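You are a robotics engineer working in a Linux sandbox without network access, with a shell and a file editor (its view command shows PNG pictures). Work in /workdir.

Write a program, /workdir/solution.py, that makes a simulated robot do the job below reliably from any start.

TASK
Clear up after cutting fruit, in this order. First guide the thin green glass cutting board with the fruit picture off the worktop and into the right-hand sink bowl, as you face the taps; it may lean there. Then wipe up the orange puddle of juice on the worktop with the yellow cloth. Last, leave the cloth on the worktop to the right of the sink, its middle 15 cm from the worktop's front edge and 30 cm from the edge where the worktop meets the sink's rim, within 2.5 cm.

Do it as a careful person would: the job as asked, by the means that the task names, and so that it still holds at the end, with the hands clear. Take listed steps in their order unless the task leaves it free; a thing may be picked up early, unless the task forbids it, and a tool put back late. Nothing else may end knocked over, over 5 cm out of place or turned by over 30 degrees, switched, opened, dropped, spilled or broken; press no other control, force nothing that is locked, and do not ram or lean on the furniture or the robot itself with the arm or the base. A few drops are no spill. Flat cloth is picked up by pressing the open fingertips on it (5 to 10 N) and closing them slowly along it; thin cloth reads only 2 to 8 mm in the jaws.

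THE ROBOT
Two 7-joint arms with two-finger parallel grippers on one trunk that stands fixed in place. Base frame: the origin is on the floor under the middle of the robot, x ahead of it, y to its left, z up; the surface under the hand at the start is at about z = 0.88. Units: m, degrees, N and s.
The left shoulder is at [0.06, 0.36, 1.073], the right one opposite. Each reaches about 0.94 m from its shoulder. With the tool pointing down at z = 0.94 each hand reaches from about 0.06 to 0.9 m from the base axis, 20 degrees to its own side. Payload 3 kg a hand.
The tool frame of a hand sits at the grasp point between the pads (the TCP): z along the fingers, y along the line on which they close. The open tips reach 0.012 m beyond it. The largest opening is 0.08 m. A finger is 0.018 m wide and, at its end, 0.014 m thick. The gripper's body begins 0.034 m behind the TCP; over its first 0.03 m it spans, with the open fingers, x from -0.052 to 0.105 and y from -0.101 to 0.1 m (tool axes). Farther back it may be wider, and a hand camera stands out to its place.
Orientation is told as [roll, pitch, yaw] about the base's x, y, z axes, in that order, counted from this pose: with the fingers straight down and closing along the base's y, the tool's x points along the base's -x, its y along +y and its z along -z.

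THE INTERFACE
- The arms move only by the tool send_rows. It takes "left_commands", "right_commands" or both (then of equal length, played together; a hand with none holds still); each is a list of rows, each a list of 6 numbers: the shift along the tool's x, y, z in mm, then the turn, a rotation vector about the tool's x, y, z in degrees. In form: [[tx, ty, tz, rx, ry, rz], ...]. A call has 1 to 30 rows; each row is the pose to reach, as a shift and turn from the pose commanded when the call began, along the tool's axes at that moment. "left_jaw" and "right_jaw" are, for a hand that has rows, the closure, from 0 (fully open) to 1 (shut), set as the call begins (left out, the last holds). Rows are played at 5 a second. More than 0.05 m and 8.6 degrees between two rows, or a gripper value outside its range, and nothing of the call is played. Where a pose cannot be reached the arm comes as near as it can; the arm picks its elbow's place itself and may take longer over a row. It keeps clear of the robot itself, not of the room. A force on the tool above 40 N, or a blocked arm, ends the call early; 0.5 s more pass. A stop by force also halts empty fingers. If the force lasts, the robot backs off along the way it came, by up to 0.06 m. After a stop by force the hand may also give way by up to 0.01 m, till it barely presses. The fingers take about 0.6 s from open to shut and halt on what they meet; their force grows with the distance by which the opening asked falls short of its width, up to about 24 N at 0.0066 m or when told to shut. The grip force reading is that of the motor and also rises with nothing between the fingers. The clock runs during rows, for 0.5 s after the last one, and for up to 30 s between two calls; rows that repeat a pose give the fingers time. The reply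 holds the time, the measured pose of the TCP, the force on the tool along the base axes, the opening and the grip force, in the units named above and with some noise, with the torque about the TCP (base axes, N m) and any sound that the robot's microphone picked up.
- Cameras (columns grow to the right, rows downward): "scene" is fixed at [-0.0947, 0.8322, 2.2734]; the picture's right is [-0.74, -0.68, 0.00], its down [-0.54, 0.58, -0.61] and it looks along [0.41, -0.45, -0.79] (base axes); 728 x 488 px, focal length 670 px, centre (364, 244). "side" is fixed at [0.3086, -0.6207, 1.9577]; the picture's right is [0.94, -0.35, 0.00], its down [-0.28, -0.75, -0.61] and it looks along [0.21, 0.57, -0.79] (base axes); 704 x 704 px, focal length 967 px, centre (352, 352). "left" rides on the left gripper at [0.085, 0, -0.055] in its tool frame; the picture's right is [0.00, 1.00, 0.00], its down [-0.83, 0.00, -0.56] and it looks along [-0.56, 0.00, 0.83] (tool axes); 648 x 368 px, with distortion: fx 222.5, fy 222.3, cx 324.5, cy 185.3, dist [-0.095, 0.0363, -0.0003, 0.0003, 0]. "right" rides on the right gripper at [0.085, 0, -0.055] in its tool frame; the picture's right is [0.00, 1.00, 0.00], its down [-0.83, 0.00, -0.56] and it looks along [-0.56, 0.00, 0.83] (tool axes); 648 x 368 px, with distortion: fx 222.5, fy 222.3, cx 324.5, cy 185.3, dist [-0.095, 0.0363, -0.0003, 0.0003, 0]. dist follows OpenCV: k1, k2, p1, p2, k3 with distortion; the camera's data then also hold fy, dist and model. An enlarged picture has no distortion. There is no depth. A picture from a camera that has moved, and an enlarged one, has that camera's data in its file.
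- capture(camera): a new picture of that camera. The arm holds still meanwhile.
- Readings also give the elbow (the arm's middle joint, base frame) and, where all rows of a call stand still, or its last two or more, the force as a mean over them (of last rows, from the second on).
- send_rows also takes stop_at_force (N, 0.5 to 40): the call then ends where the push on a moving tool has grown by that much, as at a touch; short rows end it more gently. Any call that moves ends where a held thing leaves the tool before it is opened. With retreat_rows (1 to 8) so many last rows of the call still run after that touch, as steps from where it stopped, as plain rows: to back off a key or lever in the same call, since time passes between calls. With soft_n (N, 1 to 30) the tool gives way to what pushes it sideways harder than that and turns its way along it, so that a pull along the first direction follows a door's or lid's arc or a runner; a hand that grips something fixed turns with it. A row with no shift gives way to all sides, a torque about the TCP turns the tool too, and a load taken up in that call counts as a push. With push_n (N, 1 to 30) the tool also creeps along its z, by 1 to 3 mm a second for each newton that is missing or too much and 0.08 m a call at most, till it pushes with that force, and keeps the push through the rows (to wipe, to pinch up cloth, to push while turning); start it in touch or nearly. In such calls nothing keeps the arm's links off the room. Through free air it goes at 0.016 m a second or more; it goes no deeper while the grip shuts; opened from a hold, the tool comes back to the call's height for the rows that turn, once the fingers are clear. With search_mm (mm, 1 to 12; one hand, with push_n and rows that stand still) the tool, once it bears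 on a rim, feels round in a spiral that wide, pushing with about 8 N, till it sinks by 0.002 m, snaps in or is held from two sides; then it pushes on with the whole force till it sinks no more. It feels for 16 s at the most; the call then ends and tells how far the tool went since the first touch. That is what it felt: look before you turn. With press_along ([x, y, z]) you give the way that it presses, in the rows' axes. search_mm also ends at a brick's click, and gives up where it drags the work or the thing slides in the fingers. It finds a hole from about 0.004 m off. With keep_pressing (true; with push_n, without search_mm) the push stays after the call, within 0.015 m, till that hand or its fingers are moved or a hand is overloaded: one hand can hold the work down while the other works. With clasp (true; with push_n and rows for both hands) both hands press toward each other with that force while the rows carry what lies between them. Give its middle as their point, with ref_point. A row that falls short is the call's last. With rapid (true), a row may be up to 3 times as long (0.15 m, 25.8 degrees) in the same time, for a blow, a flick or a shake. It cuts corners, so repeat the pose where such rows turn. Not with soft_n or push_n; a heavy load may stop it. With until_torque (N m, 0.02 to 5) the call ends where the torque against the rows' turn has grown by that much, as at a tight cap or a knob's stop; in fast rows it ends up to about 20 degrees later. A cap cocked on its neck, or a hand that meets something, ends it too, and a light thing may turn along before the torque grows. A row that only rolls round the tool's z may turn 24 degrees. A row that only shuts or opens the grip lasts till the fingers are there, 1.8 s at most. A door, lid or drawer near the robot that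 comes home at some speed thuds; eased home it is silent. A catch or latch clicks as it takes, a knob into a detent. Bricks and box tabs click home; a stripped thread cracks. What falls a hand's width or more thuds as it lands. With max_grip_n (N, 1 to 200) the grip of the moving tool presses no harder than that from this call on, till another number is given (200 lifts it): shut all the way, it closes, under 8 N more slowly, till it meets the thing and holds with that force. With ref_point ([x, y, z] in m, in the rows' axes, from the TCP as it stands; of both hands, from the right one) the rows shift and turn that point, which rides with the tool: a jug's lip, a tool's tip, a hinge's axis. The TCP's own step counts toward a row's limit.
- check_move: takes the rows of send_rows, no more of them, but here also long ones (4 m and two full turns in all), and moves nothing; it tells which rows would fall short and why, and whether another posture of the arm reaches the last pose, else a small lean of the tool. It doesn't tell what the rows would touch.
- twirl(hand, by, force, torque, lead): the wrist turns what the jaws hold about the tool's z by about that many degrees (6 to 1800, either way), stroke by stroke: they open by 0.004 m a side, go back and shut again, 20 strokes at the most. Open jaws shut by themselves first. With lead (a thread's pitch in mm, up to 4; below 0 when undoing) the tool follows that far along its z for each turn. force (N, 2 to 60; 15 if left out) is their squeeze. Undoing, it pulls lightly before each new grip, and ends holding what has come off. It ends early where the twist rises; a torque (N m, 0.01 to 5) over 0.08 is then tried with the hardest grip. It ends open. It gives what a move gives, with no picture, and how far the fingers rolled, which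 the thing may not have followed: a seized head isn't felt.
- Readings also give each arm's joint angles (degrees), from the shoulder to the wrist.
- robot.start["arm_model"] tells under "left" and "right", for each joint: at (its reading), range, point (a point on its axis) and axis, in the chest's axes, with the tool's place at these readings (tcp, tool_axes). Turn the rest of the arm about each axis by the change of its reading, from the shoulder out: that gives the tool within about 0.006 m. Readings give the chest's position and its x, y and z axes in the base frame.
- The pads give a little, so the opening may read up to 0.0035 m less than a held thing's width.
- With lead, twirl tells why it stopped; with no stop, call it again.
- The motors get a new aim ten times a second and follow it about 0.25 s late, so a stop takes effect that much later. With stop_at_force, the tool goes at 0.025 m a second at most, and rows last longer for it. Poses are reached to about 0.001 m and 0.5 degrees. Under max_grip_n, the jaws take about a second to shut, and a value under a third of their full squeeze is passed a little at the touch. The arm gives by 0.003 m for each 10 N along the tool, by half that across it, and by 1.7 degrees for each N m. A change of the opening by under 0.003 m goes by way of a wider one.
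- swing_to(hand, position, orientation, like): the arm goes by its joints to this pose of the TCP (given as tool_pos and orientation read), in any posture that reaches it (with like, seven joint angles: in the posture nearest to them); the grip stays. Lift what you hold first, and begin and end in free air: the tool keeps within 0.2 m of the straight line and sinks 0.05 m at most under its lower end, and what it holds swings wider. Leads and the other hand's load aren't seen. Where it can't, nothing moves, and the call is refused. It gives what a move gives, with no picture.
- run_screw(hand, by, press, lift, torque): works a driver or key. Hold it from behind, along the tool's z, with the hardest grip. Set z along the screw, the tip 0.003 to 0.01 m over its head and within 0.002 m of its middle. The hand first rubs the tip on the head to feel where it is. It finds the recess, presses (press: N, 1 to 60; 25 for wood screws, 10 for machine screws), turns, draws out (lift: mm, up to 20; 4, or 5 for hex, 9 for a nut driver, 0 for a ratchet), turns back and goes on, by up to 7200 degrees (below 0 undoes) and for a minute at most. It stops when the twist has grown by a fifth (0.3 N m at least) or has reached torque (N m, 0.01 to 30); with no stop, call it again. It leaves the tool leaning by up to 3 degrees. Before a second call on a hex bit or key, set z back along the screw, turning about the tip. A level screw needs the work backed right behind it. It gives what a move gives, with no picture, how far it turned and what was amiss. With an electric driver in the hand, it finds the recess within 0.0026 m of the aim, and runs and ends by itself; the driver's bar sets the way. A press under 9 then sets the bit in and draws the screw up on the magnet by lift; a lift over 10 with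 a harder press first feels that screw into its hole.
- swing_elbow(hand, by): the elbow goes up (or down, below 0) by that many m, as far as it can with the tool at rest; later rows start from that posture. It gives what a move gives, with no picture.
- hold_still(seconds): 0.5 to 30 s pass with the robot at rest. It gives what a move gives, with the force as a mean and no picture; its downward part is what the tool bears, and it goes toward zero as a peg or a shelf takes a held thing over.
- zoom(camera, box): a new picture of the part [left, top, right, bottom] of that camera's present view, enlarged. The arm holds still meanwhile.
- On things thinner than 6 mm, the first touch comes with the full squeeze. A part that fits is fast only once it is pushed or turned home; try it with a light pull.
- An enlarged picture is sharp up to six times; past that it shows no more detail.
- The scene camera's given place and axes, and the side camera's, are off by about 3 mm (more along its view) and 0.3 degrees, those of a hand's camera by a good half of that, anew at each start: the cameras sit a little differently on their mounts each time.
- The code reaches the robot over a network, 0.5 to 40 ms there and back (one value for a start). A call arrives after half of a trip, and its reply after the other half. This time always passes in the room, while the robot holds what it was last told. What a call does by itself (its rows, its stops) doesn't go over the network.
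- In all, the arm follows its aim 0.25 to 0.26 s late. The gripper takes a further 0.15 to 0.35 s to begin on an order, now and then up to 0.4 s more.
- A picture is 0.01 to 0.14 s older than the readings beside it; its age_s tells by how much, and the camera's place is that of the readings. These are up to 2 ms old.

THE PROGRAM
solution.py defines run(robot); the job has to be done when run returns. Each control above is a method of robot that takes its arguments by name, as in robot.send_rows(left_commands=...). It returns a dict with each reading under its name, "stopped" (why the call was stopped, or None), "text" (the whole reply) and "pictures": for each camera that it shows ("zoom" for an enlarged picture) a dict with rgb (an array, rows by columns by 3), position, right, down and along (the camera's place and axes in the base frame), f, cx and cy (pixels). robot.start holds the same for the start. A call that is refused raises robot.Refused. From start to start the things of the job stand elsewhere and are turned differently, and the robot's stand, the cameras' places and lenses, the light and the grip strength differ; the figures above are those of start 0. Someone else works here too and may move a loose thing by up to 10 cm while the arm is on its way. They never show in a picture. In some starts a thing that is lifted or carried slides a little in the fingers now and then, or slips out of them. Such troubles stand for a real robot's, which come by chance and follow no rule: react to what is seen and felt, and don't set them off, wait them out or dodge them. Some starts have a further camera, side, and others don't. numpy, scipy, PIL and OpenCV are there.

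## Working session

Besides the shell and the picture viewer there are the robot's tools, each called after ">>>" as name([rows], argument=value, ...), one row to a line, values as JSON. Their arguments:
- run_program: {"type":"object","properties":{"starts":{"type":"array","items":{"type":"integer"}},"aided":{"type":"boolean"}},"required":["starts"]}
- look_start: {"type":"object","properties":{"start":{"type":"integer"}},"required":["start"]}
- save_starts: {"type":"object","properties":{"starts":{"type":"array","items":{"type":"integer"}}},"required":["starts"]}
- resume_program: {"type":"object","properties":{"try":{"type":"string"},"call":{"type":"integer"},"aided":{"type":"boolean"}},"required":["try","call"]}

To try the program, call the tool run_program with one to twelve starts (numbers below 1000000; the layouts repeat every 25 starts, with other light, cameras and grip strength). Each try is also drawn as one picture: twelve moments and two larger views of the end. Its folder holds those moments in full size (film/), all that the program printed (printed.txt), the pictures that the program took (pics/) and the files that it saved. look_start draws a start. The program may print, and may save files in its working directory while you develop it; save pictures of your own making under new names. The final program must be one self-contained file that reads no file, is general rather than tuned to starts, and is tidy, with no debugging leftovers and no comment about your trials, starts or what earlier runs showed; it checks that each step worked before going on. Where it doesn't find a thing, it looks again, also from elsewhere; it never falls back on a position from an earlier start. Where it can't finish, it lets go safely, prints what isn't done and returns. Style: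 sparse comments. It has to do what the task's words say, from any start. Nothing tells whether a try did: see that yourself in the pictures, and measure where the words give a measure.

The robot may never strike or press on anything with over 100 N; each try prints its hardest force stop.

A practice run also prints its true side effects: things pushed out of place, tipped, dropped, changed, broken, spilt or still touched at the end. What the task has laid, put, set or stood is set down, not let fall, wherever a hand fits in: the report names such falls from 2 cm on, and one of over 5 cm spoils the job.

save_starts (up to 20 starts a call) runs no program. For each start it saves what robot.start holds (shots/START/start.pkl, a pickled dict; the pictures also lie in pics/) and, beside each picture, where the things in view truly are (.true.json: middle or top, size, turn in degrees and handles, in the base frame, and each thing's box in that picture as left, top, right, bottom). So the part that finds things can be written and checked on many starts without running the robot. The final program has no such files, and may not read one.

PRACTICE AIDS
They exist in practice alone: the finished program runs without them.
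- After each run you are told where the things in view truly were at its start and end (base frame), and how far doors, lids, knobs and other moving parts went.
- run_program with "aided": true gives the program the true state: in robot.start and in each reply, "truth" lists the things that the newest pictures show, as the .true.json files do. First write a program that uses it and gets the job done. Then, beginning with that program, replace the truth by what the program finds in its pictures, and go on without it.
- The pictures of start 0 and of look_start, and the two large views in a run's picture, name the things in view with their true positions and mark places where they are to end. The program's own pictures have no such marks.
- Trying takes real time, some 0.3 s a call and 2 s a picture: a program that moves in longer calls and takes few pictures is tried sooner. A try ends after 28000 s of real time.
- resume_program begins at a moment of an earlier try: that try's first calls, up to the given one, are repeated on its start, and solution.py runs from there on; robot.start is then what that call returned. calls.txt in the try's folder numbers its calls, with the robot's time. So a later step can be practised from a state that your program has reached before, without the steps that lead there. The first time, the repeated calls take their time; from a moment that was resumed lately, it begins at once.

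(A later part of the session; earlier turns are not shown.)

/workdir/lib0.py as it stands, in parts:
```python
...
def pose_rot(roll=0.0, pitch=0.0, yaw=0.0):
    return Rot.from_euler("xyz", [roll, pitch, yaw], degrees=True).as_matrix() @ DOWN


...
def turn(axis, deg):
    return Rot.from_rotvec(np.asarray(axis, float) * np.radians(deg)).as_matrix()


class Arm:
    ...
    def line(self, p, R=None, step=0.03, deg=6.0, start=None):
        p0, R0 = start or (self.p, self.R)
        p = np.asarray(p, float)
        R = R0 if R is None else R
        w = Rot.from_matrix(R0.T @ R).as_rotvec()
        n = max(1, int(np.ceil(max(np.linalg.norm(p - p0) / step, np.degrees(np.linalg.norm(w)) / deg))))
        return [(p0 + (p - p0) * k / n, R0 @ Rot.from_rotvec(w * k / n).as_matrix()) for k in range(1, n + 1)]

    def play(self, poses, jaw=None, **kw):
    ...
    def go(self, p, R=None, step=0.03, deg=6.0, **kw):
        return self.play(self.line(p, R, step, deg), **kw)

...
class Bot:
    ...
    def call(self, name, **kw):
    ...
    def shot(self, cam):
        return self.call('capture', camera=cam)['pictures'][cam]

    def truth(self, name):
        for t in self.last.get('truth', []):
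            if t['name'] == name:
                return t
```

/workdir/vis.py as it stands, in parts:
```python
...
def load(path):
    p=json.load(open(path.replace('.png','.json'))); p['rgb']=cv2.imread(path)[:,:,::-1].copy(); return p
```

View /workdir/runs/004_start1/film.png

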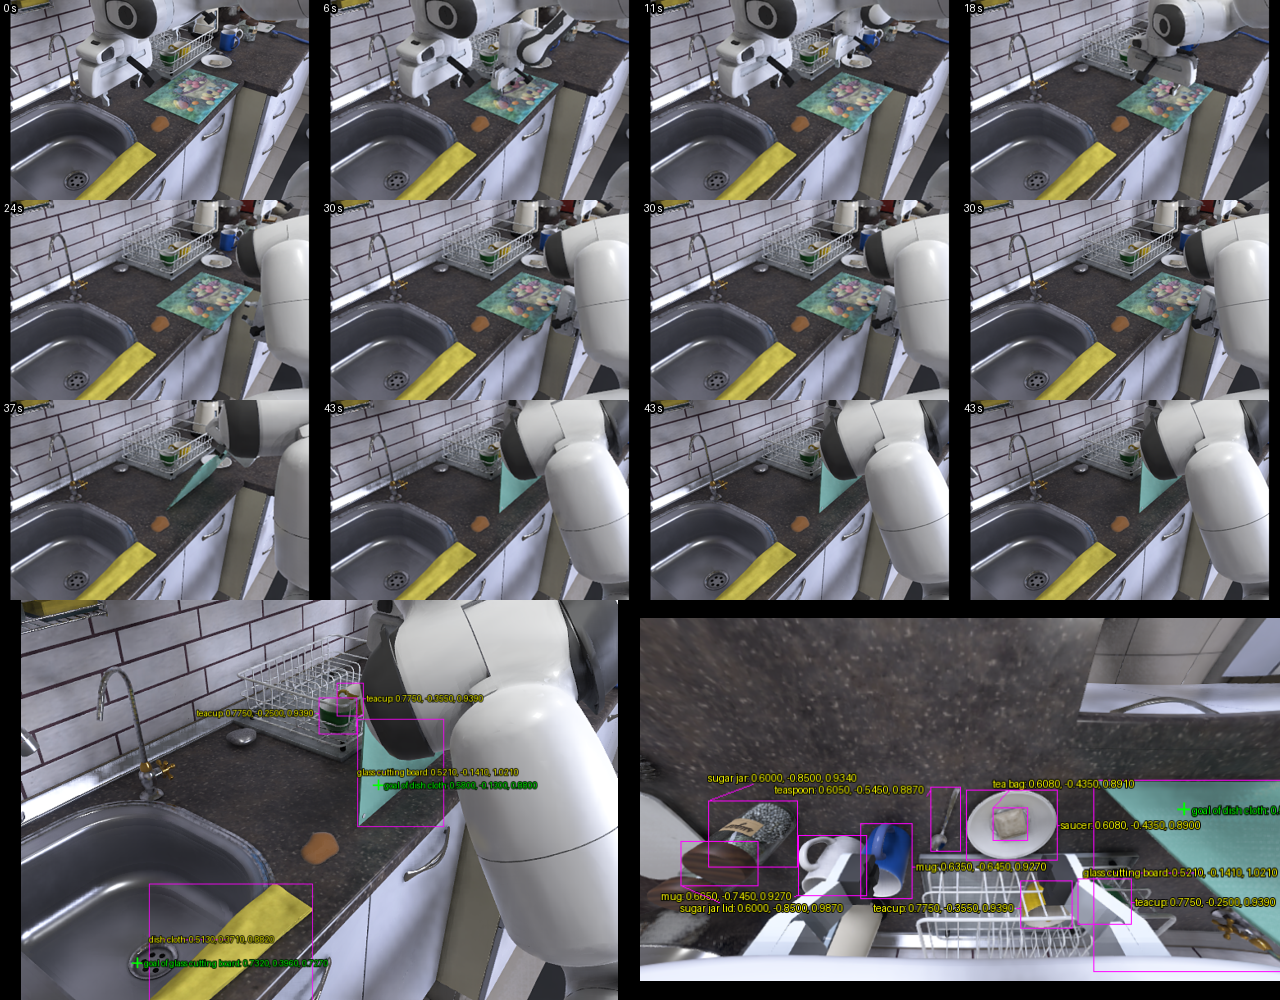

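```bash
cd /workdir && cat runs/004_start1/calls.txt | cut -c1-100; ls runs/004_start1/pics/*.png; cat > mont.py <<'E'
import cv2,numpy as np,sys
fs=sys.argv[3:]; cols=int(sys.argv[1]); W=int(sys.argv[2])
ims=[cv2.imread(f) for f in fs]; ims=[cv2.resize(i,(W,int(W*i.shape[0]/i.shape[1])),interpolation=cv2.INTER_AREA) for i in ims]
for i,f in zip(ims,fs): cv2.putText(i,f.split('/')[-1][:-4]+' '+(f.split('/')[1] if '/' in f else ''),(3,14),0,.45,(0,0,255),1)
rows=[]
for k in range(0,len(ims),cols):
    r=ims[k:k+cols]; H=max(i.shape[0] for i in r); c=np.zeros((H,W*cols,3),np.uint8)
    for j,i in enumerate(r): c[:i.shape[0],j*W:(j+1)*W]=i
    rows.append(c)
cv2.imwrite('/workdir/pics/o.png',np.vstack(rows))
E
python3 mont.py 3 520 $(ls runs/004_start1/pics/*.png | grep -v 000_)
```

```text
1 2.4 s send_rows
2 4.6 s send_rows
3 5.8 s send_rows
4 9.1 s send_rows
5 10.8 s send_rows
6 10.9 s capture
7 14.2 s send_rows
8 17.8 s send_rows
9 22.6 s send_rows
10 23.9 s send_rows
11 23.9 s capture
12 27.9 s send_rows
13 30.4 s send_rows
14 30.4 s capture
15 30.5 s capture
16 32.0 s send_rows
17 33.6 s send_rows
18 35.1 s send_rows
19 36.9 s send_rows
20 38.4 s send_rows
21 40.0 s send_rows
22 41.1 s send_rows
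23 42.6 s hold_still
24 42.7 s capture
25 42.8 s capture
runs/004_start1/pics/000_left.png
runs/004_start1/pics/000_right.png
runs/004_start1/pics/000_scene.png
runs/004_start1/pics/000_side.png
runs/004_start1/pics/008_right.png
runs/004_start1/pics/015_left.png
runs/004_start1/pics/019_left.png
runs/004_start1/pics/020_scene.png
runs/004_start1/pics/031_scene.png
runs/004_start1/pics/032_left.png
```

View /workdir/pics/o.png

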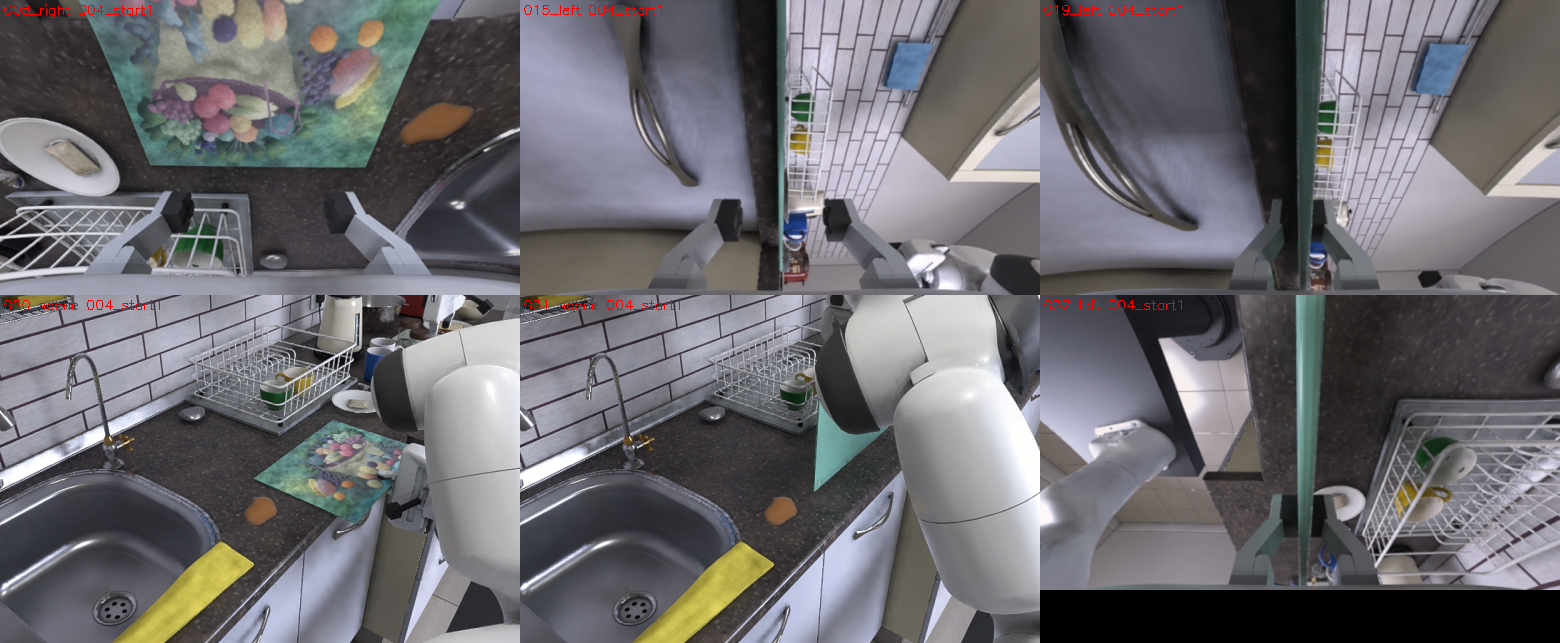

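```bash
cd /workdir
python3 -c "
import cv2,numpy as np,pickle
ims=[]
for s,c in ((2,'scene'),(6,'scene'),(0,'scene'),(0,'side'),(4,'scene'),(11,'scene')):
    im=pickle.load(open(f'shots/{s}/start.pkl','rb'))['pictures'][c]['rgb'][:,:,::-1].copy()
    k=np.zeros((488,728,3),np.uint8); k[:,:im.shape[1]]=im[:488]
    for x in range(0,728,50): cv2.putText(k,str(x),(x,486),0,.35,(0,255,255)); k[::8,x]=(0,255,255)
    for y in range(0,488,50): cv2.putText(k,str(y),(0,y),0,.35,(0,255,255)); k[y,::8]=(0,255,255)
    ims.append(k)
cv2.imwrite('pics/o.png',np.vstack([np.hstack(ims[i:i+2]) for i in (0,2,4)]))
"
```

```text
(no output)
```

View /workdir/pics/o.png

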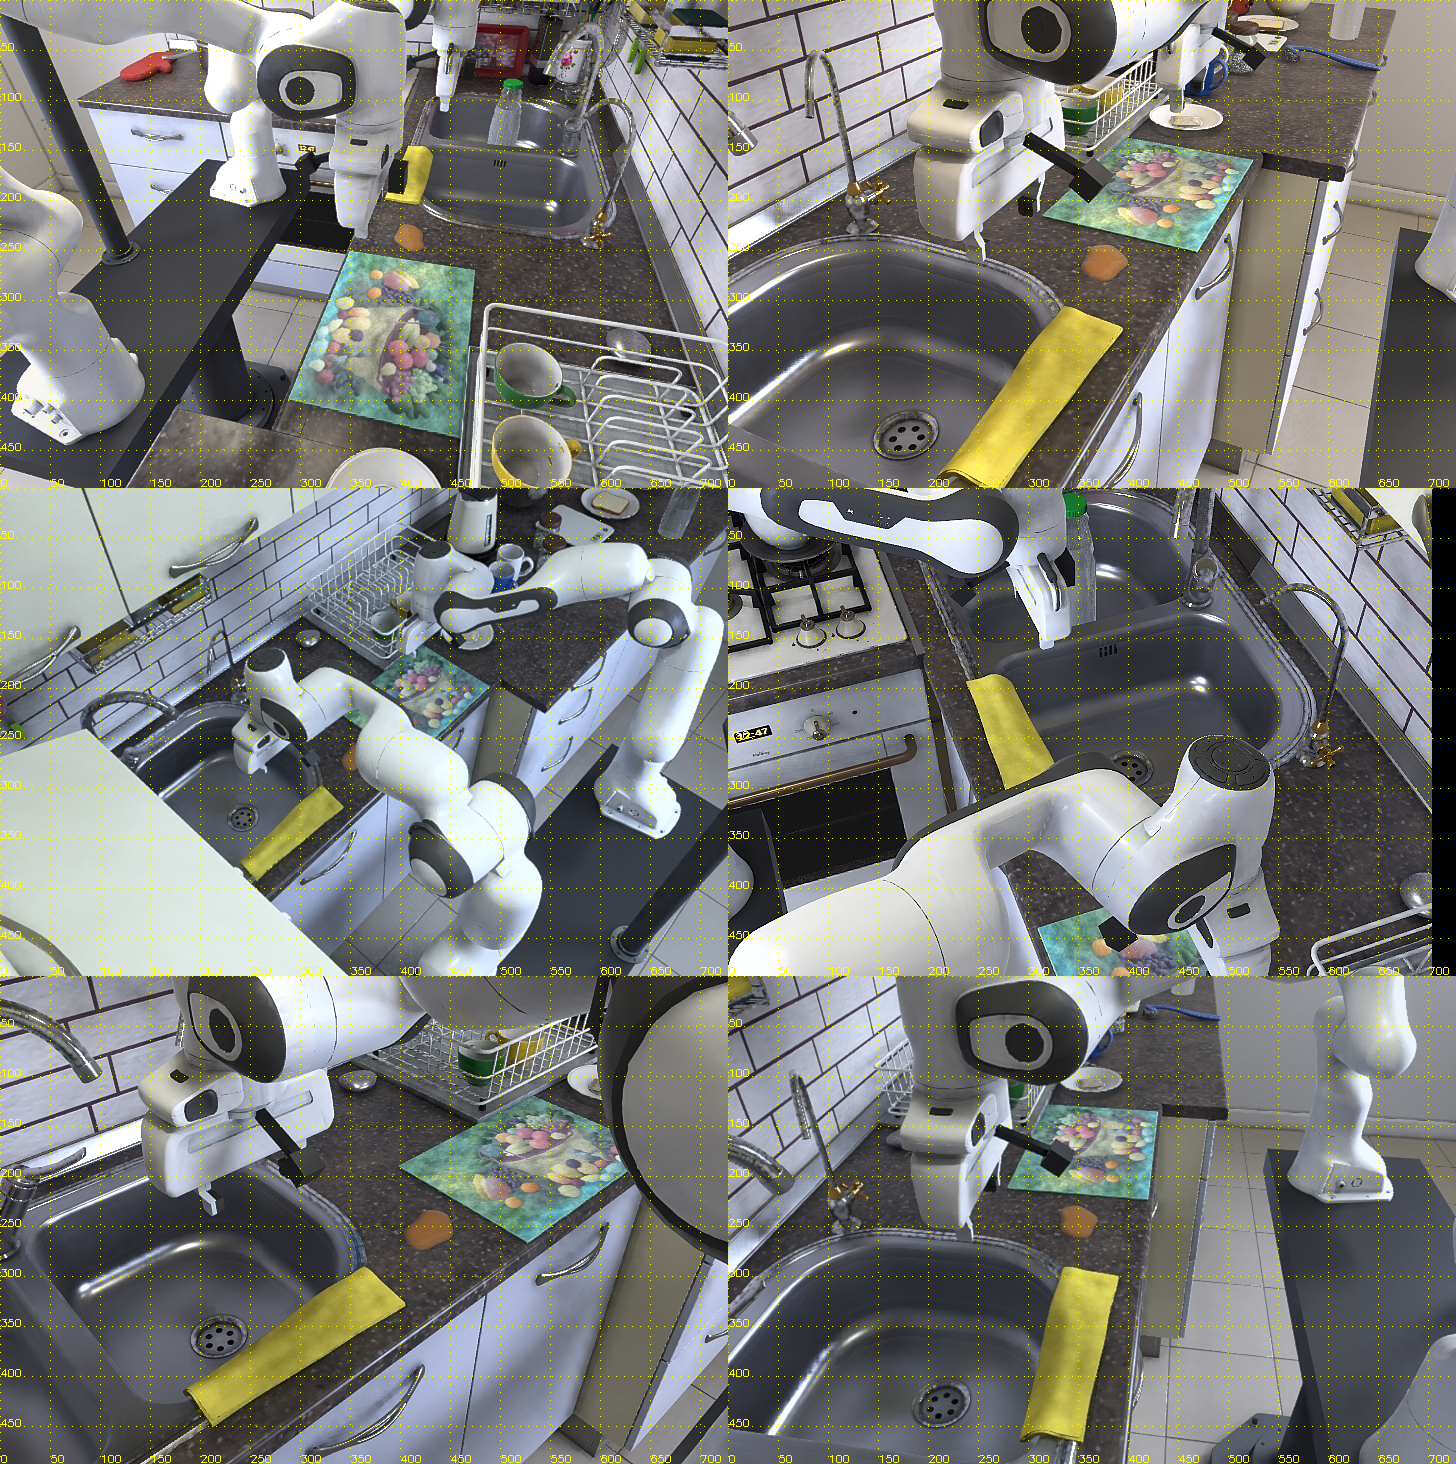

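```bash
cd /workdir && cat > tri.py <<'E'
import numpy as np,pickle
def ray(s,c,u,v):
    p=pickle.load(open(f'shots/{s}/start.pkl','rb'))['pictures'][c]
    off=np.array([0,0,0]) if s==0 else np.array([.05,0,0]) if s in(1,3) else np.array([.05,.05,0])
    d=p['along']+p['right']*(u-p['cx'])/p['f']+p['down']*(v-p['cy'])/p['f']
    return p['position']+off,d/np.linalg.norm(d)
def tri(*obs):
    A=np.zeros((3,3));b=np.zeros(3);rs=[ray(*o) for o in obs]
    for o,d in rs: M=np.eye(3)-np.outer(d,d);A+=M;b+=M@o
    X=np.linalg.solve(A,b); return X.round(3),[round(float(np.linalg.norm(np.cross(X-o,d))),3) for o,d in rs]
print('main spout end',tri((2,'scene',548,64),(0,'scene',173,224),(4,'scene',88,99),(11,'scene',48,205),(6,'scene',20,147)))
print('filter end',tri((2,'scene',583,121),(6,'scene',84,117),(0,'side',533,115),(11,'scene',78,161)))
print('filter top',tri((2,'scene',612,100),(6,'scene',92,50),(0,'side',580,97),(11,'scene',70,96)))
print('filter handle',tri((2,'scene',596,236),(6,'scene',152,190),(0,'side',604,267),(11,'scene',135,213)))
o,d=ray(0,'scene',133,133)
for x in (0.75,0.78,0.8): print('cabinet edge', (o+d*(x-o[0])/d[0]).round(3))
E
python3 tri.py
```

```text
main spout end (array([0.835, 0.437, 1.146]), [0.01, 0.004, 0.005, 0.006, 0.008])
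filter end (array([0.909, 0.284, 1.105]), [0.006, 0.001, 0.004, 0.006])
filter top (array([0.934, 0.228, 1.168]), [0.003, 0.002, 0.002, 0.003])
filter handle (array([0.965, 0.134, 0.93 ]), [0.002, 0.006, 0.007, 0.01])
cabinet edge [0.75  0.485 1.496]
cabinet edge [0.78  0.473 1.468]
cabinet edge [0.8   0.465 1.45 ]
```

```bash
cd /workdir
cat > e4.py <<'E'
def run(robot):
    b = Bot(robot)
    L, R = b.left, b.right
    O = np.array([-0.05, 0, 0])
    K = lambda x, y, z: np.array([x, y, z]) + O
    R.go([0.52, -0.25, 1.2], pose_rot(35, 0, 0)) if 0 else None
    z = L.p[2]
    L.go(K(0.60, 0.0, z), pose_rot(0, 0, -70), step=0.02, deg=4)
    L.go(K(0.66, 0.25, z), pose_rot(0, 0, 0), step=0.02, deg=4)
    L.go(K(0.68, 0.307, z), pose_rot(0, 0, 15), step=0.02, deg=4)
    L.go(K(0.787, 0.335, z), step=0.01)
    b.shot('left'); b.shot('side'); b.shot('scene')
    L.go(K(0.787, 0.335, 0.94), step=0.005, stop_at_force=3)
    b.shot('scene')
    print(b.truth('glass cutting board'))
    L.go(L.p + [0, 0, 0.015])
    for x, y, yaw in ((0.785, 0.345, 0), (0.775, 0.345, 0), (0.795, 0.345, 0)):
        L.go(K(x, y, L.p[2]), pose_rot(0, 0, yaw), step=0.005, deg=2, stop_at_force=4)
        L.go(K(x, y, 0.94), step=0.004, stop_at_force=3)
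        L.go(L.p + [0, 0, 0.015])
    b.shot('left'); b.shot('side'); b.shot('scene')
    print(b.truth('glass cutting board'))
E
cat lib0.py e4.py > solution.py
```

```text
(no output)
```

>>> resume_program(try="runs/004_start1", call=23, aided=true)

```text
start 1: the program ran to its end; ended at 74 s after 22 calls; force stops 0; side effects: glass board is still touched; picture: runs/005_start1/film.png
truly, at the start (base frame, m): glass cutting board middle [0.565, -0.141, 0.882], turned -90.0 degrees; right sink bowl top [0.732, 0.396, 0.727], turned -90.0 degrees; dish cloth middle [0.513, 0.371, 0.882]; sink side worktop top [0.6, -0.12, 0.88], turned -90.0 degrees; teacup middle [0.775, -0.25, 0.939], turned -20.0 degrees; tap spout middle [0.868, 0.523, 1.149], turned to 0.0 degrees (shut 0.0, open -100.0); teacup middle [0.775, -0.355, 0.939], turned 25.0 degrees; tap lever middle [0.876, 0.489, 0.995], turned to -0.0 degrees (shut 0.0, open 25.0)
truly, at the end (base frame, m): glass cutting board middle [0.738, 0.344, 0.88], turned 0.0 degrees; right sink bowl top [0.732, 0.396, 0.727], turned -90.0 degrees; dish cloth middle [0.515, 0.37, 0.88]; sink side worktop top [0.6, -0.12, 0.88], turned -90.0 degrees; tap lever middle [0.876, 0.489, 0.995], turned to -0.0 degrees (shut 0.0, open 25.0); tap heat dial middle [0.894, 0.523, 0.976], turned to 0.0 degrees (shut -40.0, open 40.0); tap spout middle [0.868, 0.523, 1.149], turned to 0.0 degrees (shut 0.0, open -100.0); filter tap handle middle [0.917, 0.141, 0.925], turned to 0.0 degrees (shut 0.0, open 90.0); tea bag middle [0.608, -0.435, 0.891]; saucer middle [0.608, -0.435, 0.89], turned -90.0 degrees; teaspoon middle [0.605, -0.545, 0.887], turned -18.0 degrees; mug middle [0.635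, -0.645, 0.927], turned 170.0 degrees; wire basket middle [0.982, 0.352, 1.345], turned -90.0 degrees; sponge middle [0.962, 0.244, 1.262]; mug middle [0.665, -0.745, 0.927], turned -155.0 degrees; sugar jar lid middle [0.6, -0.85, 0.987], turned -105.0 degrees
truly, parts that move: tap spout turns from 0 (shut) to -100 (open) degrees: 0 at the start, 0 to 0 on the way, 0 at the end; tap lever turns from 0 (shut) to 25 (open) degrees: -0 at the start, -0 to -0 on the way, -0 at the end; filter tap handle turns from 0 (shut) to 90 (open) degrees: 0 at the start, 0 to 0 on the way, 0 at the end; pan cupboard door turns from 0 (shut) to 95 (open) degrees: 0 at the start, 0 to 0 on the way, 0 at the end; cutlery drawer slides from 0 (shut) to 400 (open) mm: 0 at the start, 0 to 0 on the way, 0 at the end; tap heat dial turns from -40 (shut) to 40 (open) degrees: 0 at the start, 0 to 0 on the way, 0 at the end
1 send_r t=43.9 l [0.5499, 0.0014, 1.1214] [0.1, 0.3, -70.0] [0.2, 0.1, -8.7] [-0.06, 0.0, 0.03] 0.0038 28.8 []
2 send_r t=48.0 l [0.6089, 0.2502, 1.1227] [-0.1, 0.2, 0.0] [-0.3, 0.2, -8.9] [0.04, -0.03, -0.01] 0.0038 28.9 []
3 send_r t=49.4 l [0.6297, 0.3068, 1.1224] [0.1, 0.1, 14.9] [0.0, -0.2, -8.0] [0.04, -0.03, 0.0] 0.0038 28.9 []
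4 send_r t=53.1 l [0.7361, 0.3366, 1.1232] [0.1, 0.1, 15.3] [0.2, -0.6, -9.8] [-0.03, -0.04, 0.02] 0.0038 29.5 []
8 send_r t=60.0 l [0.7361, 0.3375, 0.9804] [0.3, -0.1, 15.1] [1.7, 1.2, -7.0] [0.18, -0.28, -0.13] 0.0038 28.9 ['stopped in row 30 (left hand): the force on the tool changed by as much as was asked; the commanded pose now l']
{'name': 'glass cutting board', 'centre': [0.733, 0.337, 0.877], 'size': [0.349, 0.252, 0.004], 'yaw': 15.0, 'tilt': 90, 'foot_top_z': [0.749, 1.004]}
10 send_r t=60.8 l [0.7355, 0.3366, 0.9944] [0.3, -0.1, 15.2] [0.7, 1.0, -9.5] [0.15, -0.17, -0.11] 0.0038 29.4 []
11 send_r t=63.0 l [0.7343, 0.3433, 0.9952] [0.1, 0.1, 0.4] [-0.6, 0.4, -8.9] [0.01, -0.05, 0.0] 0.0038 28.7 []
12 send_r t=65.2 l [0.7339, 0.3448, 0.971] [0.1, 0.2, 0.4] [1.4, 0.5, -8.7] [-0.01, -0.02, 0.0] 0.0038 29.4 ['stopped in row 9 (left hand): the force on the tool changed by as much as was asked; the commanded pose now li']
13 send_r t=66.0 l [0.7345, 0.344, 0.9853] [0.1, 0.2, 0.3] [0.4, -0.4, -9.1] [0.03, -0.01, 0.01] 0.0038 28.7 []
14 send_r t=66.9 l [0.7262, 0.3448, 0.9854] [-0.3, -0.2, -0.1] [0.1, -0.5, -8.5] [-0.01, -0.05, 0.02] 0.0038 28.8 []
15 send_r t=68.2 l [0.7264, 0.3447, 0.9786] [-0.3, -0.3, -0.2] [0.9, 1.0, -8.5] [0.05, -0.03, -0.07] 0.0038 29.4 ['stopped in row 4 (left hand): the force on the tool changed by as much as was asked; the commanded pose now li']
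16 send_r t=69.1 l [0.7263, 0.3451, 0.9932] [-0.4, -0.1, -0.1] [0.9, -0.2, -8.4] [0.02, -0.05, 0.02] 0.0038 29.2 []
17 send_r t=70.5 l [0.7437, 0.3455, 0.9937] [0.1, 0.3, -0.2] [-0.8, 1.5, -8.7] [0.04, 0.07, -0.04] 0.0038 29.0 []
18 send_r t=72.7 l [0.7431, 0.3444, 0.969] [0.1, 0.3, -0.2] [0.4, -0.1, -8.9] [0.02, -0.06, -0.02] 0.0038 28.2 ['stopped in row 8 (left hand): the force on the tool changed by as much as was asked; the commanded pose now li']
19 send_r t=73.5 l [0.7425, 0.3441, 0.9837] [0.1, 0.3, -0.2] [0.6, 0.2, -8.9] [-0.01, -0.03, -0.01] 0.0038 28.8 []
{'name': 'glass cutting board', 'centre': [0.738, 0.344, 0.88], 'size': [0.349, 0.252, 0.004], 'yaw': 0.0, 'tilt': 90, 'foot_top_z': [0.751, 1.008]}
```

```bash
cd /workdir && python3 mont.py 3 560 $(ls runs/005_start1/pics/*.png | grep -v 000_ | tail -7)
```

```text
(no output)
```

View /workdir/pics/o.png

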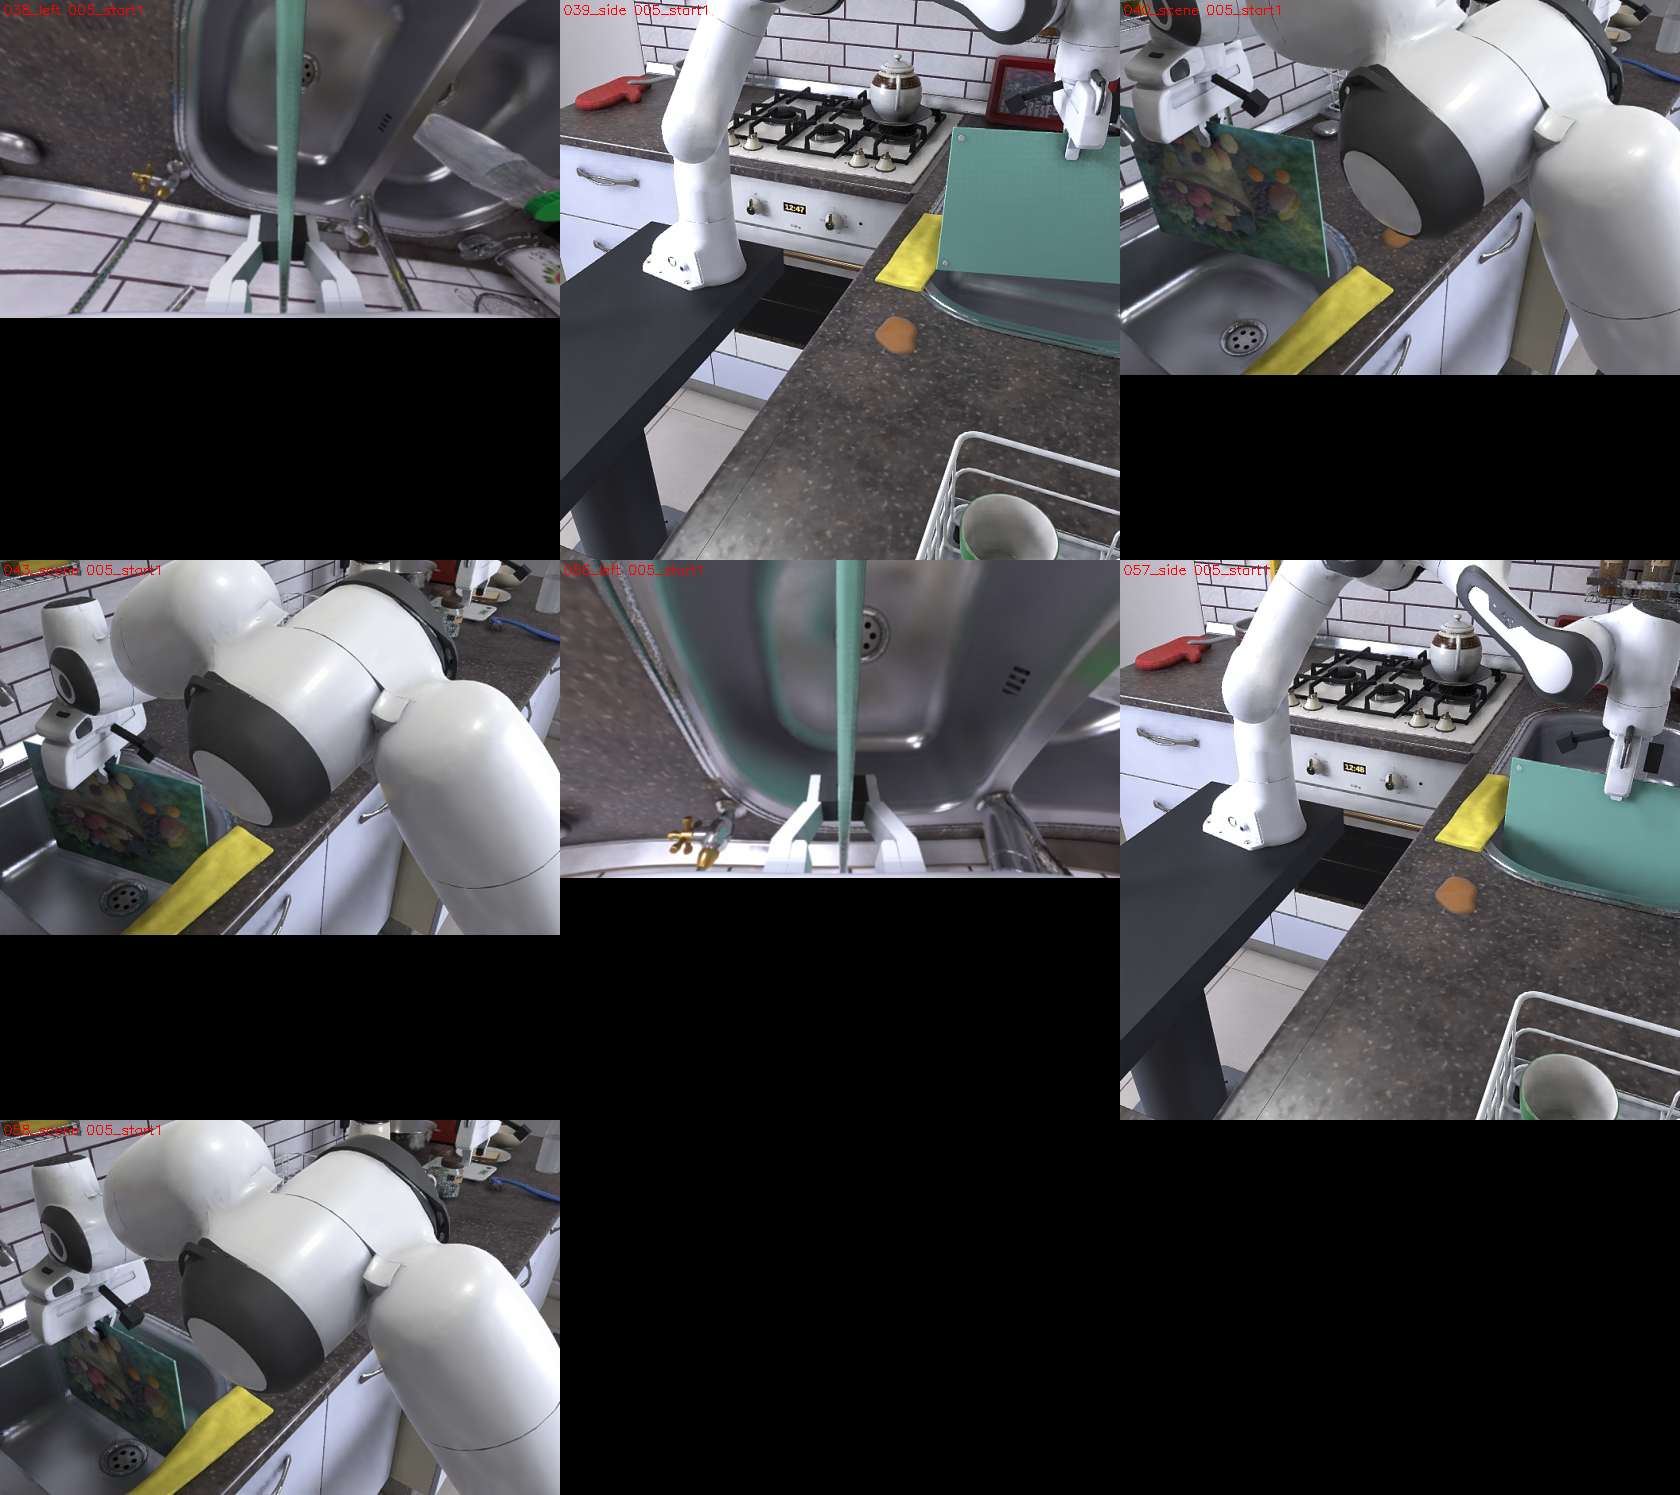

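```bash
cd /workdir && cat runs/005_start1/calls.txt | tail -24 | tr '\n' ';'
cat > e5.py <<'E'
def run(robot):
    b = Bot(robot)
    L, R = b.left, b.right
    O = np.array([-0.05, 0, 0])
    K = lambda x, y, z: np.array([x, y, z]) + O
    def show():
        b.shot('scene'); t = b.truth('glass cutting board'); print('   ', t and (t['centre'], t['yaw'], t['tilt'], t['foot_top_z']))
    ln = 0.227
    def held(yb, zb, a):
        r = np.radians(a)
        return K(0.785, yb - ln * np.sin(r), zb + ln * np.cos(r)), pose_rot(a, 0, 0)
    L.go(*held(0.345, 0.755, 0), step=0.005)
    for a in (5, 10, 15, 20):
        L.go(*held(0.345 + ln * np.sin(np.radians(a)), 0.755, a), deg=2)
    show()
    L.go(L.p + [0, 0, -0.03], step=0.003, stop_at_force=3)
    show()
    zb = L.p[2] - ln * np.cos(np.radians(20)); yb = L.p[1] + ln * np.sin(np.radians(20))
    print(yb, zb)
    L.play([held(yb + (a - 20) * 0.002, zb, a) for a in range(22, 41, 2)])
    show()
    L.go(L.p + [0, 0.10, 0], step=0.004, stop_at_force=4)
    show()
    L.go(L.p + [0, 0.10, 0], step=0.004, stop_at_force=4)
    show()
    b.shot('side'); b.shot('left')
E
cat lib0.py e5.py > solution.py
```

```text
22 40.2 s send_rows;23 41.8 s hold_still;24 43.9 s send_rows;25 48.0 s send_rows;26 49.4 s send_rows;27 53.1 s send_rows;28 53.1 s capture;29 53.2 s capture;30 53.2 s capture;31 60.0 s send_rows;32 60.1 s capture;33 60.8 s send_rows;34 63.0 s send_rows;35 65.2 s send_rows;36 66.0 s send_rows;37 66.9 s send_rows;38 68.2 s send_rows;39 69.1 s send_rows;40 70.5 s send_rows;41 72.7 s send_rows;42 73.5 s send_rows;43 73.5 s capture;44 73.5 s capture;45 73.6 s capture;
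```

>>> resume_program(try="runs/005_start1", call=42, aided=true)

```text
start 1: the program ran to its end; ended at 87 s after 16 calls; force stops 0; side effects: glass board is still touched; picture: runs/006_start1/film.png
truly, at the start (base frame, m): glass cutting board middle [0.565, -0.141, 0.882], turned -90.0 degrees; right sink bowl top [0.732, 0.396, 0.727], turned -90.0 degrees; dish cloth middle [0.513, 0.371, 0.882]; sink side worktop top [0.6, -0.12, 0.88], turned -90.0 degrees; teacup middle [0.775, -0.25, 0.939], turned -20.0 degrees; tap spout middle [0.868, 0.523, 1.149], turned to 0.0 degrees (shut 0.0, open -100.0); teacup middle [0.775, -0.355, 0.939], turned 25.0 degrees; tap lever middle [0.876, 0.489, 0.995], turned to -0.0 degrees (shut 0.0, open 25.0)
truly, at the end (base frame, m): glass cutting board middle [0.732, 0.398, 0.829], turned 0.0 degrees; right sink bowl top [0.732, 0.396, 0.727], turned -90.0 degrees; dish cloth middle [0.514, 0.37, 0.88]; sink side worktop top [0.6, -0.12, 0.88], turned -90.0 degrees; tap lever middle [0.876, 0.489, 0.995], turned to -0.0 degrees (shut 0.0, open 25.0); tap heat dial middle [0.894, 0.523, 0.976], turned to 0.0 degrees (shut -40.0, open 40.0); filter tap handle middle [0.917, 0.141, 0.925], turned to 0.0 degrees (shut 0.0, open 90.0); tea bag middle [0.608, -0.435, 0.891]; saucer middle [0.608, -0.435, 0.89], turned -90.0 degrees; teaspoon middle [0.605, -0.545, 0.887], turned -18.0 degrees; mug middle [0.635, -0.645, 0.927], turned 170.0 degrees; tap spout middle [0.868, 0.523, 1.149], turned to 0.0 degrees (shut 0.0, open -100.0); mug middle [0.665, -0.745, 0.927], turned -155.0 degrees; sugar jar lid middle [0.6, -0.85, 0.987], turned -105.0 degrees; teacup middle [0.775, -0.355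, 0.939], turned 25.0 degrees; cutlery drawer middle [0.498, -0.666, 0.743], slid to 0.0 (shut 0.0, open 0.4)
truly, parts that move: tap spout turns from 0 (shut) to -100 (open) degrees: 0 at the start, 0 to 0 on the way, 0 at the end; tap lever turns from 0 (shut) to 25 (open) degrees: -0 at the start, -0 to -0 on the way, -0 at the end; cutlery drawer slides from 0 (shut) to 400 (open) mm: 0 at the start, 0 to 0 on the way, 0 at the end; filter tap handle turns from 0 (shut) to 90 (open) degrees: 0 at the start, 0 to 0 on the way, 0 at the end; tap heat dial turns from -40 (shut) to 40 (open) degrees: 0 at the start, 0 to 0 on the way, 0 at the end
1 send_r t=74.1 l [0.7354, 0.3449, 0.9821] [0.0, 0.7, 0.1] [-1.2, -0.6, -9.0] [-0.04, 0.0, -0.01] 0.0038 29.1 []
2 send_r t=75.4 l [0.7364, 0.3453, 0.9824] [5.0, 0.4, 0.4] [-0.1, 0.3, -8.4] [-0.01, -0.01, 0.0] 0.0038 28.9 []
3 send_r t=76.6 l [0.7362, 0.3446, 0.9786] [9.9, 0.3, 0.1] [0.0, -0.9, -8.7] [-0.14, 0.0, 0.02] 0.0038 29.2 []
4 send_r t=77.8 l [0.7366, 0.3445, 0.9742] [14.8, 0.2, 0.3] [-0.1, 1.1, -8.9] [-0.17, -0.08, -0.02] 0.0038 29.1 []
5 send_r t=79.0 l [0.7367, 0.3446, 0.9683] [19.8, 0.4, 0.4] [-0.4, 0.5, -7.8] [-0.35, -0.02, -0.01] 0.0038 29.0 []
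    ([0.732, 0.379, 0.87], 1.0, 70, [0.748, 0.993])
7 send_r t=81.5 l [0.7363, 0.3443, 0.9475] [20.0, 0.4, 0.5] [-0.9, -0.2, -9.3] [-0.23, -0.01, 0.07] 0.0038 29.3 ['stopped in row 10 (left hand): the force on the tool changed by as much as was asked; the commanded pose now l']
    ([0.732, 0.38, 0.85], 1.0, 70, [0.728, 0.972])
0.4219385725349268 0.7341897750815988
9 send_r t=84.1 l [0.7353, 0.317, 0.9097] [39.7, -0.2, -0.2] [-1.2, 0.0, -6.7] [-0.31, -0.05, -0.01] 0.0038 29.4 []
    ([0.732, 0.383, 0.829], 0.0, 51, [0.73, 0.929])
11 send_r t=85.8 l [0.7352, 0.3312, 0.9094] [39.7, -0.1, -0.1] [-0.4, 0.1, -7.0] [-0.31, 0.06, 0.07] 0.0038 29.6 ['stopped in row 6 (left hand): the force on the tool changed by as much as was asked; the commanded pose now li']
    ([0.732, 0.397, 0.829], 0.0, 50, [0.73, 0.929])
13 send_r t=87.0 l [0.7348, 0.3317, 0.9096] [39.7, -0.2, -0.3] [0.4, 0.0, -6.7] [-0.24, 0.05, -0.08] 0.0038 29.1 ['stopped in row 3 (left hand): the force on the tool changed by as much as was asked; the commanded pose now li']
    ([0.732, 0.398, 0.829], 0.0, 50, [0.73, 0.929])
```

```bash
cd /workdir && cat runs/006_start1/calls.txt | tail -17 | tr '\n' ';'; cat > e6.py <<'E'
def run(robot):
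    b = Bot(robot)
    L, R = b.left, b.right
    O = np.array([-0.05, 0, 0])
    K = lambda x, y, z: np.array([x, y, z]) + O
    def show():
        b.shot('scene'); t = b.truth('glass cutting board'); print('   ', t and (t['centre'], t['yaw'], t['tilt'], t['foot_top_z']))
    ln = 0.227
    def held(yb, zb, a):
        r = np.radians(a)
        return K(0.785, yb - ln * np.sin(r), zb + ln * np.cos(r)), pose_rot(a, 0, 0)
    zb = L.p[2] - ln * np.cos(np.radians(20)); yb = L.p[1] + ln * np.sin(np.radians(20))
    L.play([held(yb + (a - 20) * 0.003, zb, a) for a in range(22, 33, 2)])
    L.go(L.p + [0, 0.06, 0], step=0.004, stop_at_force=3)
    show()
    yb = L.p[1] + ln * np.sin(np.radians(32))
    print(yb, zb)
    def rest(a, t, gap, s):
        r = np.radians(a)
        c = K(0.785, yb - s * np.sin(r), zb + s * np.cos(r))
        Rt = pose_rot(t, 0, 0)
        return c + Rt[:, 1] * (gap / 2 - 0.002), Rt
    L.go(*rest(33, 32, 0.02, ln), jaw=0.75, step=0.002)
    show()
    L.go(*rest(36, 30, 0.05, ln + 0.005), jaw=0.375, step=0.005)
    show()
    L.go(*rest(40, 24, 0.08, ln + 0.012), jaw=0.0, step=0.005, deg=2)
    show()
    for a, t, s in ((44, 17, 0.245), (48, 10, 0.25), (52, 4, 0.252), (55, 0, 0.252), (58, 0, 0.252), (60, 0, 0.252)):
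        L.play(L.line(*rest(a, t, 0.08, s), step=0.004, deg=1.5) + [rest(a, t, 0.08, s)] * 3)
        show()
    b.shot('left'); b.shot('side')
    L.go(L.p + [0, -0.012, 0], step=0.003)
    show()
    L.go(L.p + [0, 0, 0.06], step=0.01)
    L.go(K(0.66, 0.33, 1.1))
    b.call('hold_still', seconds=2)
    show(); b.shot('left')
E
cat lib0.py e6.py > solution.py
```

```text
42 73.2 s send_rows;43 74.1 s send_rows;44 75.4 s send_rows;45 76.6 s send_rows;46 77.8 s send_rows;47 79.0 s send_rows;48 79.0 s capture;49 81.5 s send_rows;50 81.5 s capture;51 84.1 s send_rows;52 84.1 s capture;53 85.8 s send_rows;54 85.9 s capture;55 87.0 s send_rows;56 87.0 s capture;57 87.1 s capture;58 87.1 s capture;
```

>>> resume_program(try="runs/006_start1", call=49, aided=true)

```text
start 1: the program ran to its end; ended at 108 s after 30 calls; force stops 1, the hardest at 40 N; side effects: yellow cloth was laid on the spill, not wiped over it; picture: runs/007_start1/film.png
truly, at the start (base frame, m): glass cutting board middle [0.565, -0.141, 0.882], turned -90.0 degrees; right sink bowl top [0.732, 0.396, 0.727], turned -90.0 degrees; dish cloth middle [0.513, 0.371, 0.882]; sink side worktop top [0.6, -0.12, 0.88], turned -90.0 degrees; teacup middle [0.775, -0.25, 0.939], turned -20.0 degrees; tap spout middle [0.868, 0.523, 1.149], turned to 0.0 degrees (shut 0.0, open -100.0); teacup middle [0.775, -0.355, 0.939], turned 25.0 degrees; tap lever middle [0.876, 0.489, 0.995], turned to -0.0 degrees (shut 0.0, open 25.0)
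truly, at the end (base frame, m): glass cutting board middle [0.724, 0.393, 0.806], turned -7.0 degrees; dish cloth middle [0.52, 0.371, 0.88]; sink side worktop top [0.6, -0.12, 0.88], turned -90.0 degrees; tea bag middle [0.608, -0.435, 0.891]; saucer middle [0.608, -0.435, 0.89], turned -90.0 degrees; teaspoon middle [0.605, -0.545, 0.887], turned -18.0 degrees; mug middle [0.635, -0.645, 0.927], turned 170.0 degrees; tap spout middle [0.868, 0.523, 1.149], turned to 0.0 degrees (shut 0.0, open -100.0); tap lever middle [0.876, 0.489, 0.995], turned to -0.0 degrees (shut 0.0, open 25.0); tap heat dial middle [0.894, 0.523, 0.976], turned to 0.0 degrees (shut -40.0, open 40.0); mug middle [0.665, -0.745, 0.927], turned -155.0 degrees; sugar jar lid middle [0.6, -0.85, 0.987], turned -105.0 degrees; sponge middle [0.962, 0.244, 1.262]; wire basket middle [0.982, 0.352, 1.345], turned -90.0 degrees; teacup middle [0.775, -0.355, 0.939], turned 25.0 degrees; filter tap handle middle [0.917, 0.141, 0.925], turned to 0.0 degrees (shut 0.0, open 90.0)
truly, parts that move: tap spout turns from 0 (shut) to -100 (open) degrees: 0 at the start, 0 to 0 on the way, 0 at the end; tap lever turns from 0 (shut) to 25 (open) degrees: -0 at the start, -0 to -0 on the way, -0 at the end; tap heat dial turns from -40 (shut) to 40 (open) degrees: 0 at the start, 0 to 0 on the way, 0 at the end; filter tap handle turns from 0 (shut) to 90 (open) degrees: 0 at the start, 0 to 0 on the way, 0 at the end; cutlery drawer slides from 0 (shut) to 400 (open) mm: 0 at the start, 0 to 0 on the way, 0 at the end
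6.3] [-0.31, -0.01, -0.02] 0.0038 29.4 ['stopped in row 2 (left hand): the force on the tool changed by as much as was asked; the commanded pose now li']
    ([0.732, 0.393, 0.839], 0.0, 58, [0.729, 0.95])
0.45829167298093754 0.7339897750815988
4 send_r t=85.2 l [0.7347, 0.3417, 0.9276] [31.8, 0.1, -0.3] [0.5, -1.4, -2.8] [0.07, 0.05, 0.0] 0.0205 0.7 []
    ([0.731, 0.396, 0.836], 0.0, 55, [0.729, 0.943])
6 send_r t=86.5 l [0.7349, 0.3421, 0.9327] [30.1, 0.0, 0.0] [-0.2, -1.4, -3.0] [0.07, 0.03, -0.02] 0.051 1.2 []
    ([0.731, 0.392, 0.832], 0.0, 52, [0.729, 0.934])
8 send_r t=87.7 l [0.7346, 0.3388, 0.9322] [24.3, -0.2, 0.0] [-0.3, -1.5, -2.6] [0.07, 0.01, -0.01] 0.0803 0.0 []
    ([0.731, 0.391, 0.824], 0.0, 47, [0.729, 0.918])
10 send_r t=89.9 l [0.735, 0.3251, 0.9204] [17.0, 0.0, -0.2] [-0.7, 0.3, -0.2] [0.02, -0.02, 0.01] 0.08 0.0 []
    ([0.724, 0.393, 0.806], -7.0, 22, [0.727, 0.885])
12 send_r t=92.1 l [0.7343, 0.3108, 0.908] [10.3, 0.0, -0.1] [0.2, -0.6, 0.7] [0.01, -0.01, 0.01] 0.08 0.1 []
    ([0.724, 0.393, 0.806], -7.0, 22, [0.727, 0.885])
14 send_r t=94.5 l [0.7348, 0.298, 0.8912] [4.3, 0.2, 0.1] [-0.3, 0.1, 0.6] [0.01, 0.04, 0.02] 0.08 0.1 []
    ([0.724, 0.393, 0.806], -7.0, 22, [0.727, 0.885])
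16 send_r t=96.5 l [0.736, 0.2909, 0.8779] [0.2, 0.1, 0.0] [-0.3, 0.1, 0.5] [-0.02, 0.01, 0.0] 0.08 0.0 []
    ([0.724, 0.393, 0.806], -7.0, 22, [0.727, 0.885])
18 send_r t=98.5 l [0.7351, 0.2835, 0.867] [0.2, 0.1, 0.0] [0.2, -0.3, -1.1] [0.03, -0.01, 0.03] 0.08 0.2 []
    ([0.724, 0.393, 0.806], -7.0, 22, [0.727, 0.885])
20 send_r t=100.3 l [0.7347, 0.2782, 0.8596] [0.2, 0.1, 0.0] [-0.8, 0.5, 0.1] [0.01, 0.01, -0.02] 0.08 0.1 []
    ([0.724, 0.393, 0.806], -7.0, 22, [0.727, 0.885])
24 send_r t=102.0 l [0.7349, 0.2712, 0.8596] [0.0, 0.1, 0.1] [-0.6, 8.5, 1.0] [-0.23, -0.01, -0.12] 0.0783 0.1 []
    ([0.724, 0.393, 0.806], -7.0, 22, [0.727, 0.885])
26 send_r t=103.3 l [0.7327, 0.2723, 0.8628] [2.1, 1.0, 0.9] [-0.5, 3.7, 0.3] [-0.05, 0.02, -0.01] 0.0792 0.0 ['stopped in row 4 (left hand): the force on the tool passed its limit at 40 N (the readings are from after the ']
27 send_r t=105.8 l [0.6121, 0.3315, 1.1011] [2.0, 0.9, 0.8] [0.8, -0.3, -0.3] [0.0, 0.0, 0.0] 0.0798 0.2 []
28 hold_s t=108.4 l [0.6124, 0.3311, 1.1012] [2.0, 0.9, 0.8] [-0.2, 0.5, -0.5] [-0.02, -0.02, 0.0] 0.0798 0.0 []
28 hold_s t=108.4 r [0.4507, -0.5211, 1.1163] [0.0, 0.0, 0.0] [-0.2, 0.1, 0.4] [0.01, -0.04, 0.0] 0.0799 0.1 []
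    ([0.724, 0.393, 0.806], -7.0, 22, [0.727, 0.885])
```

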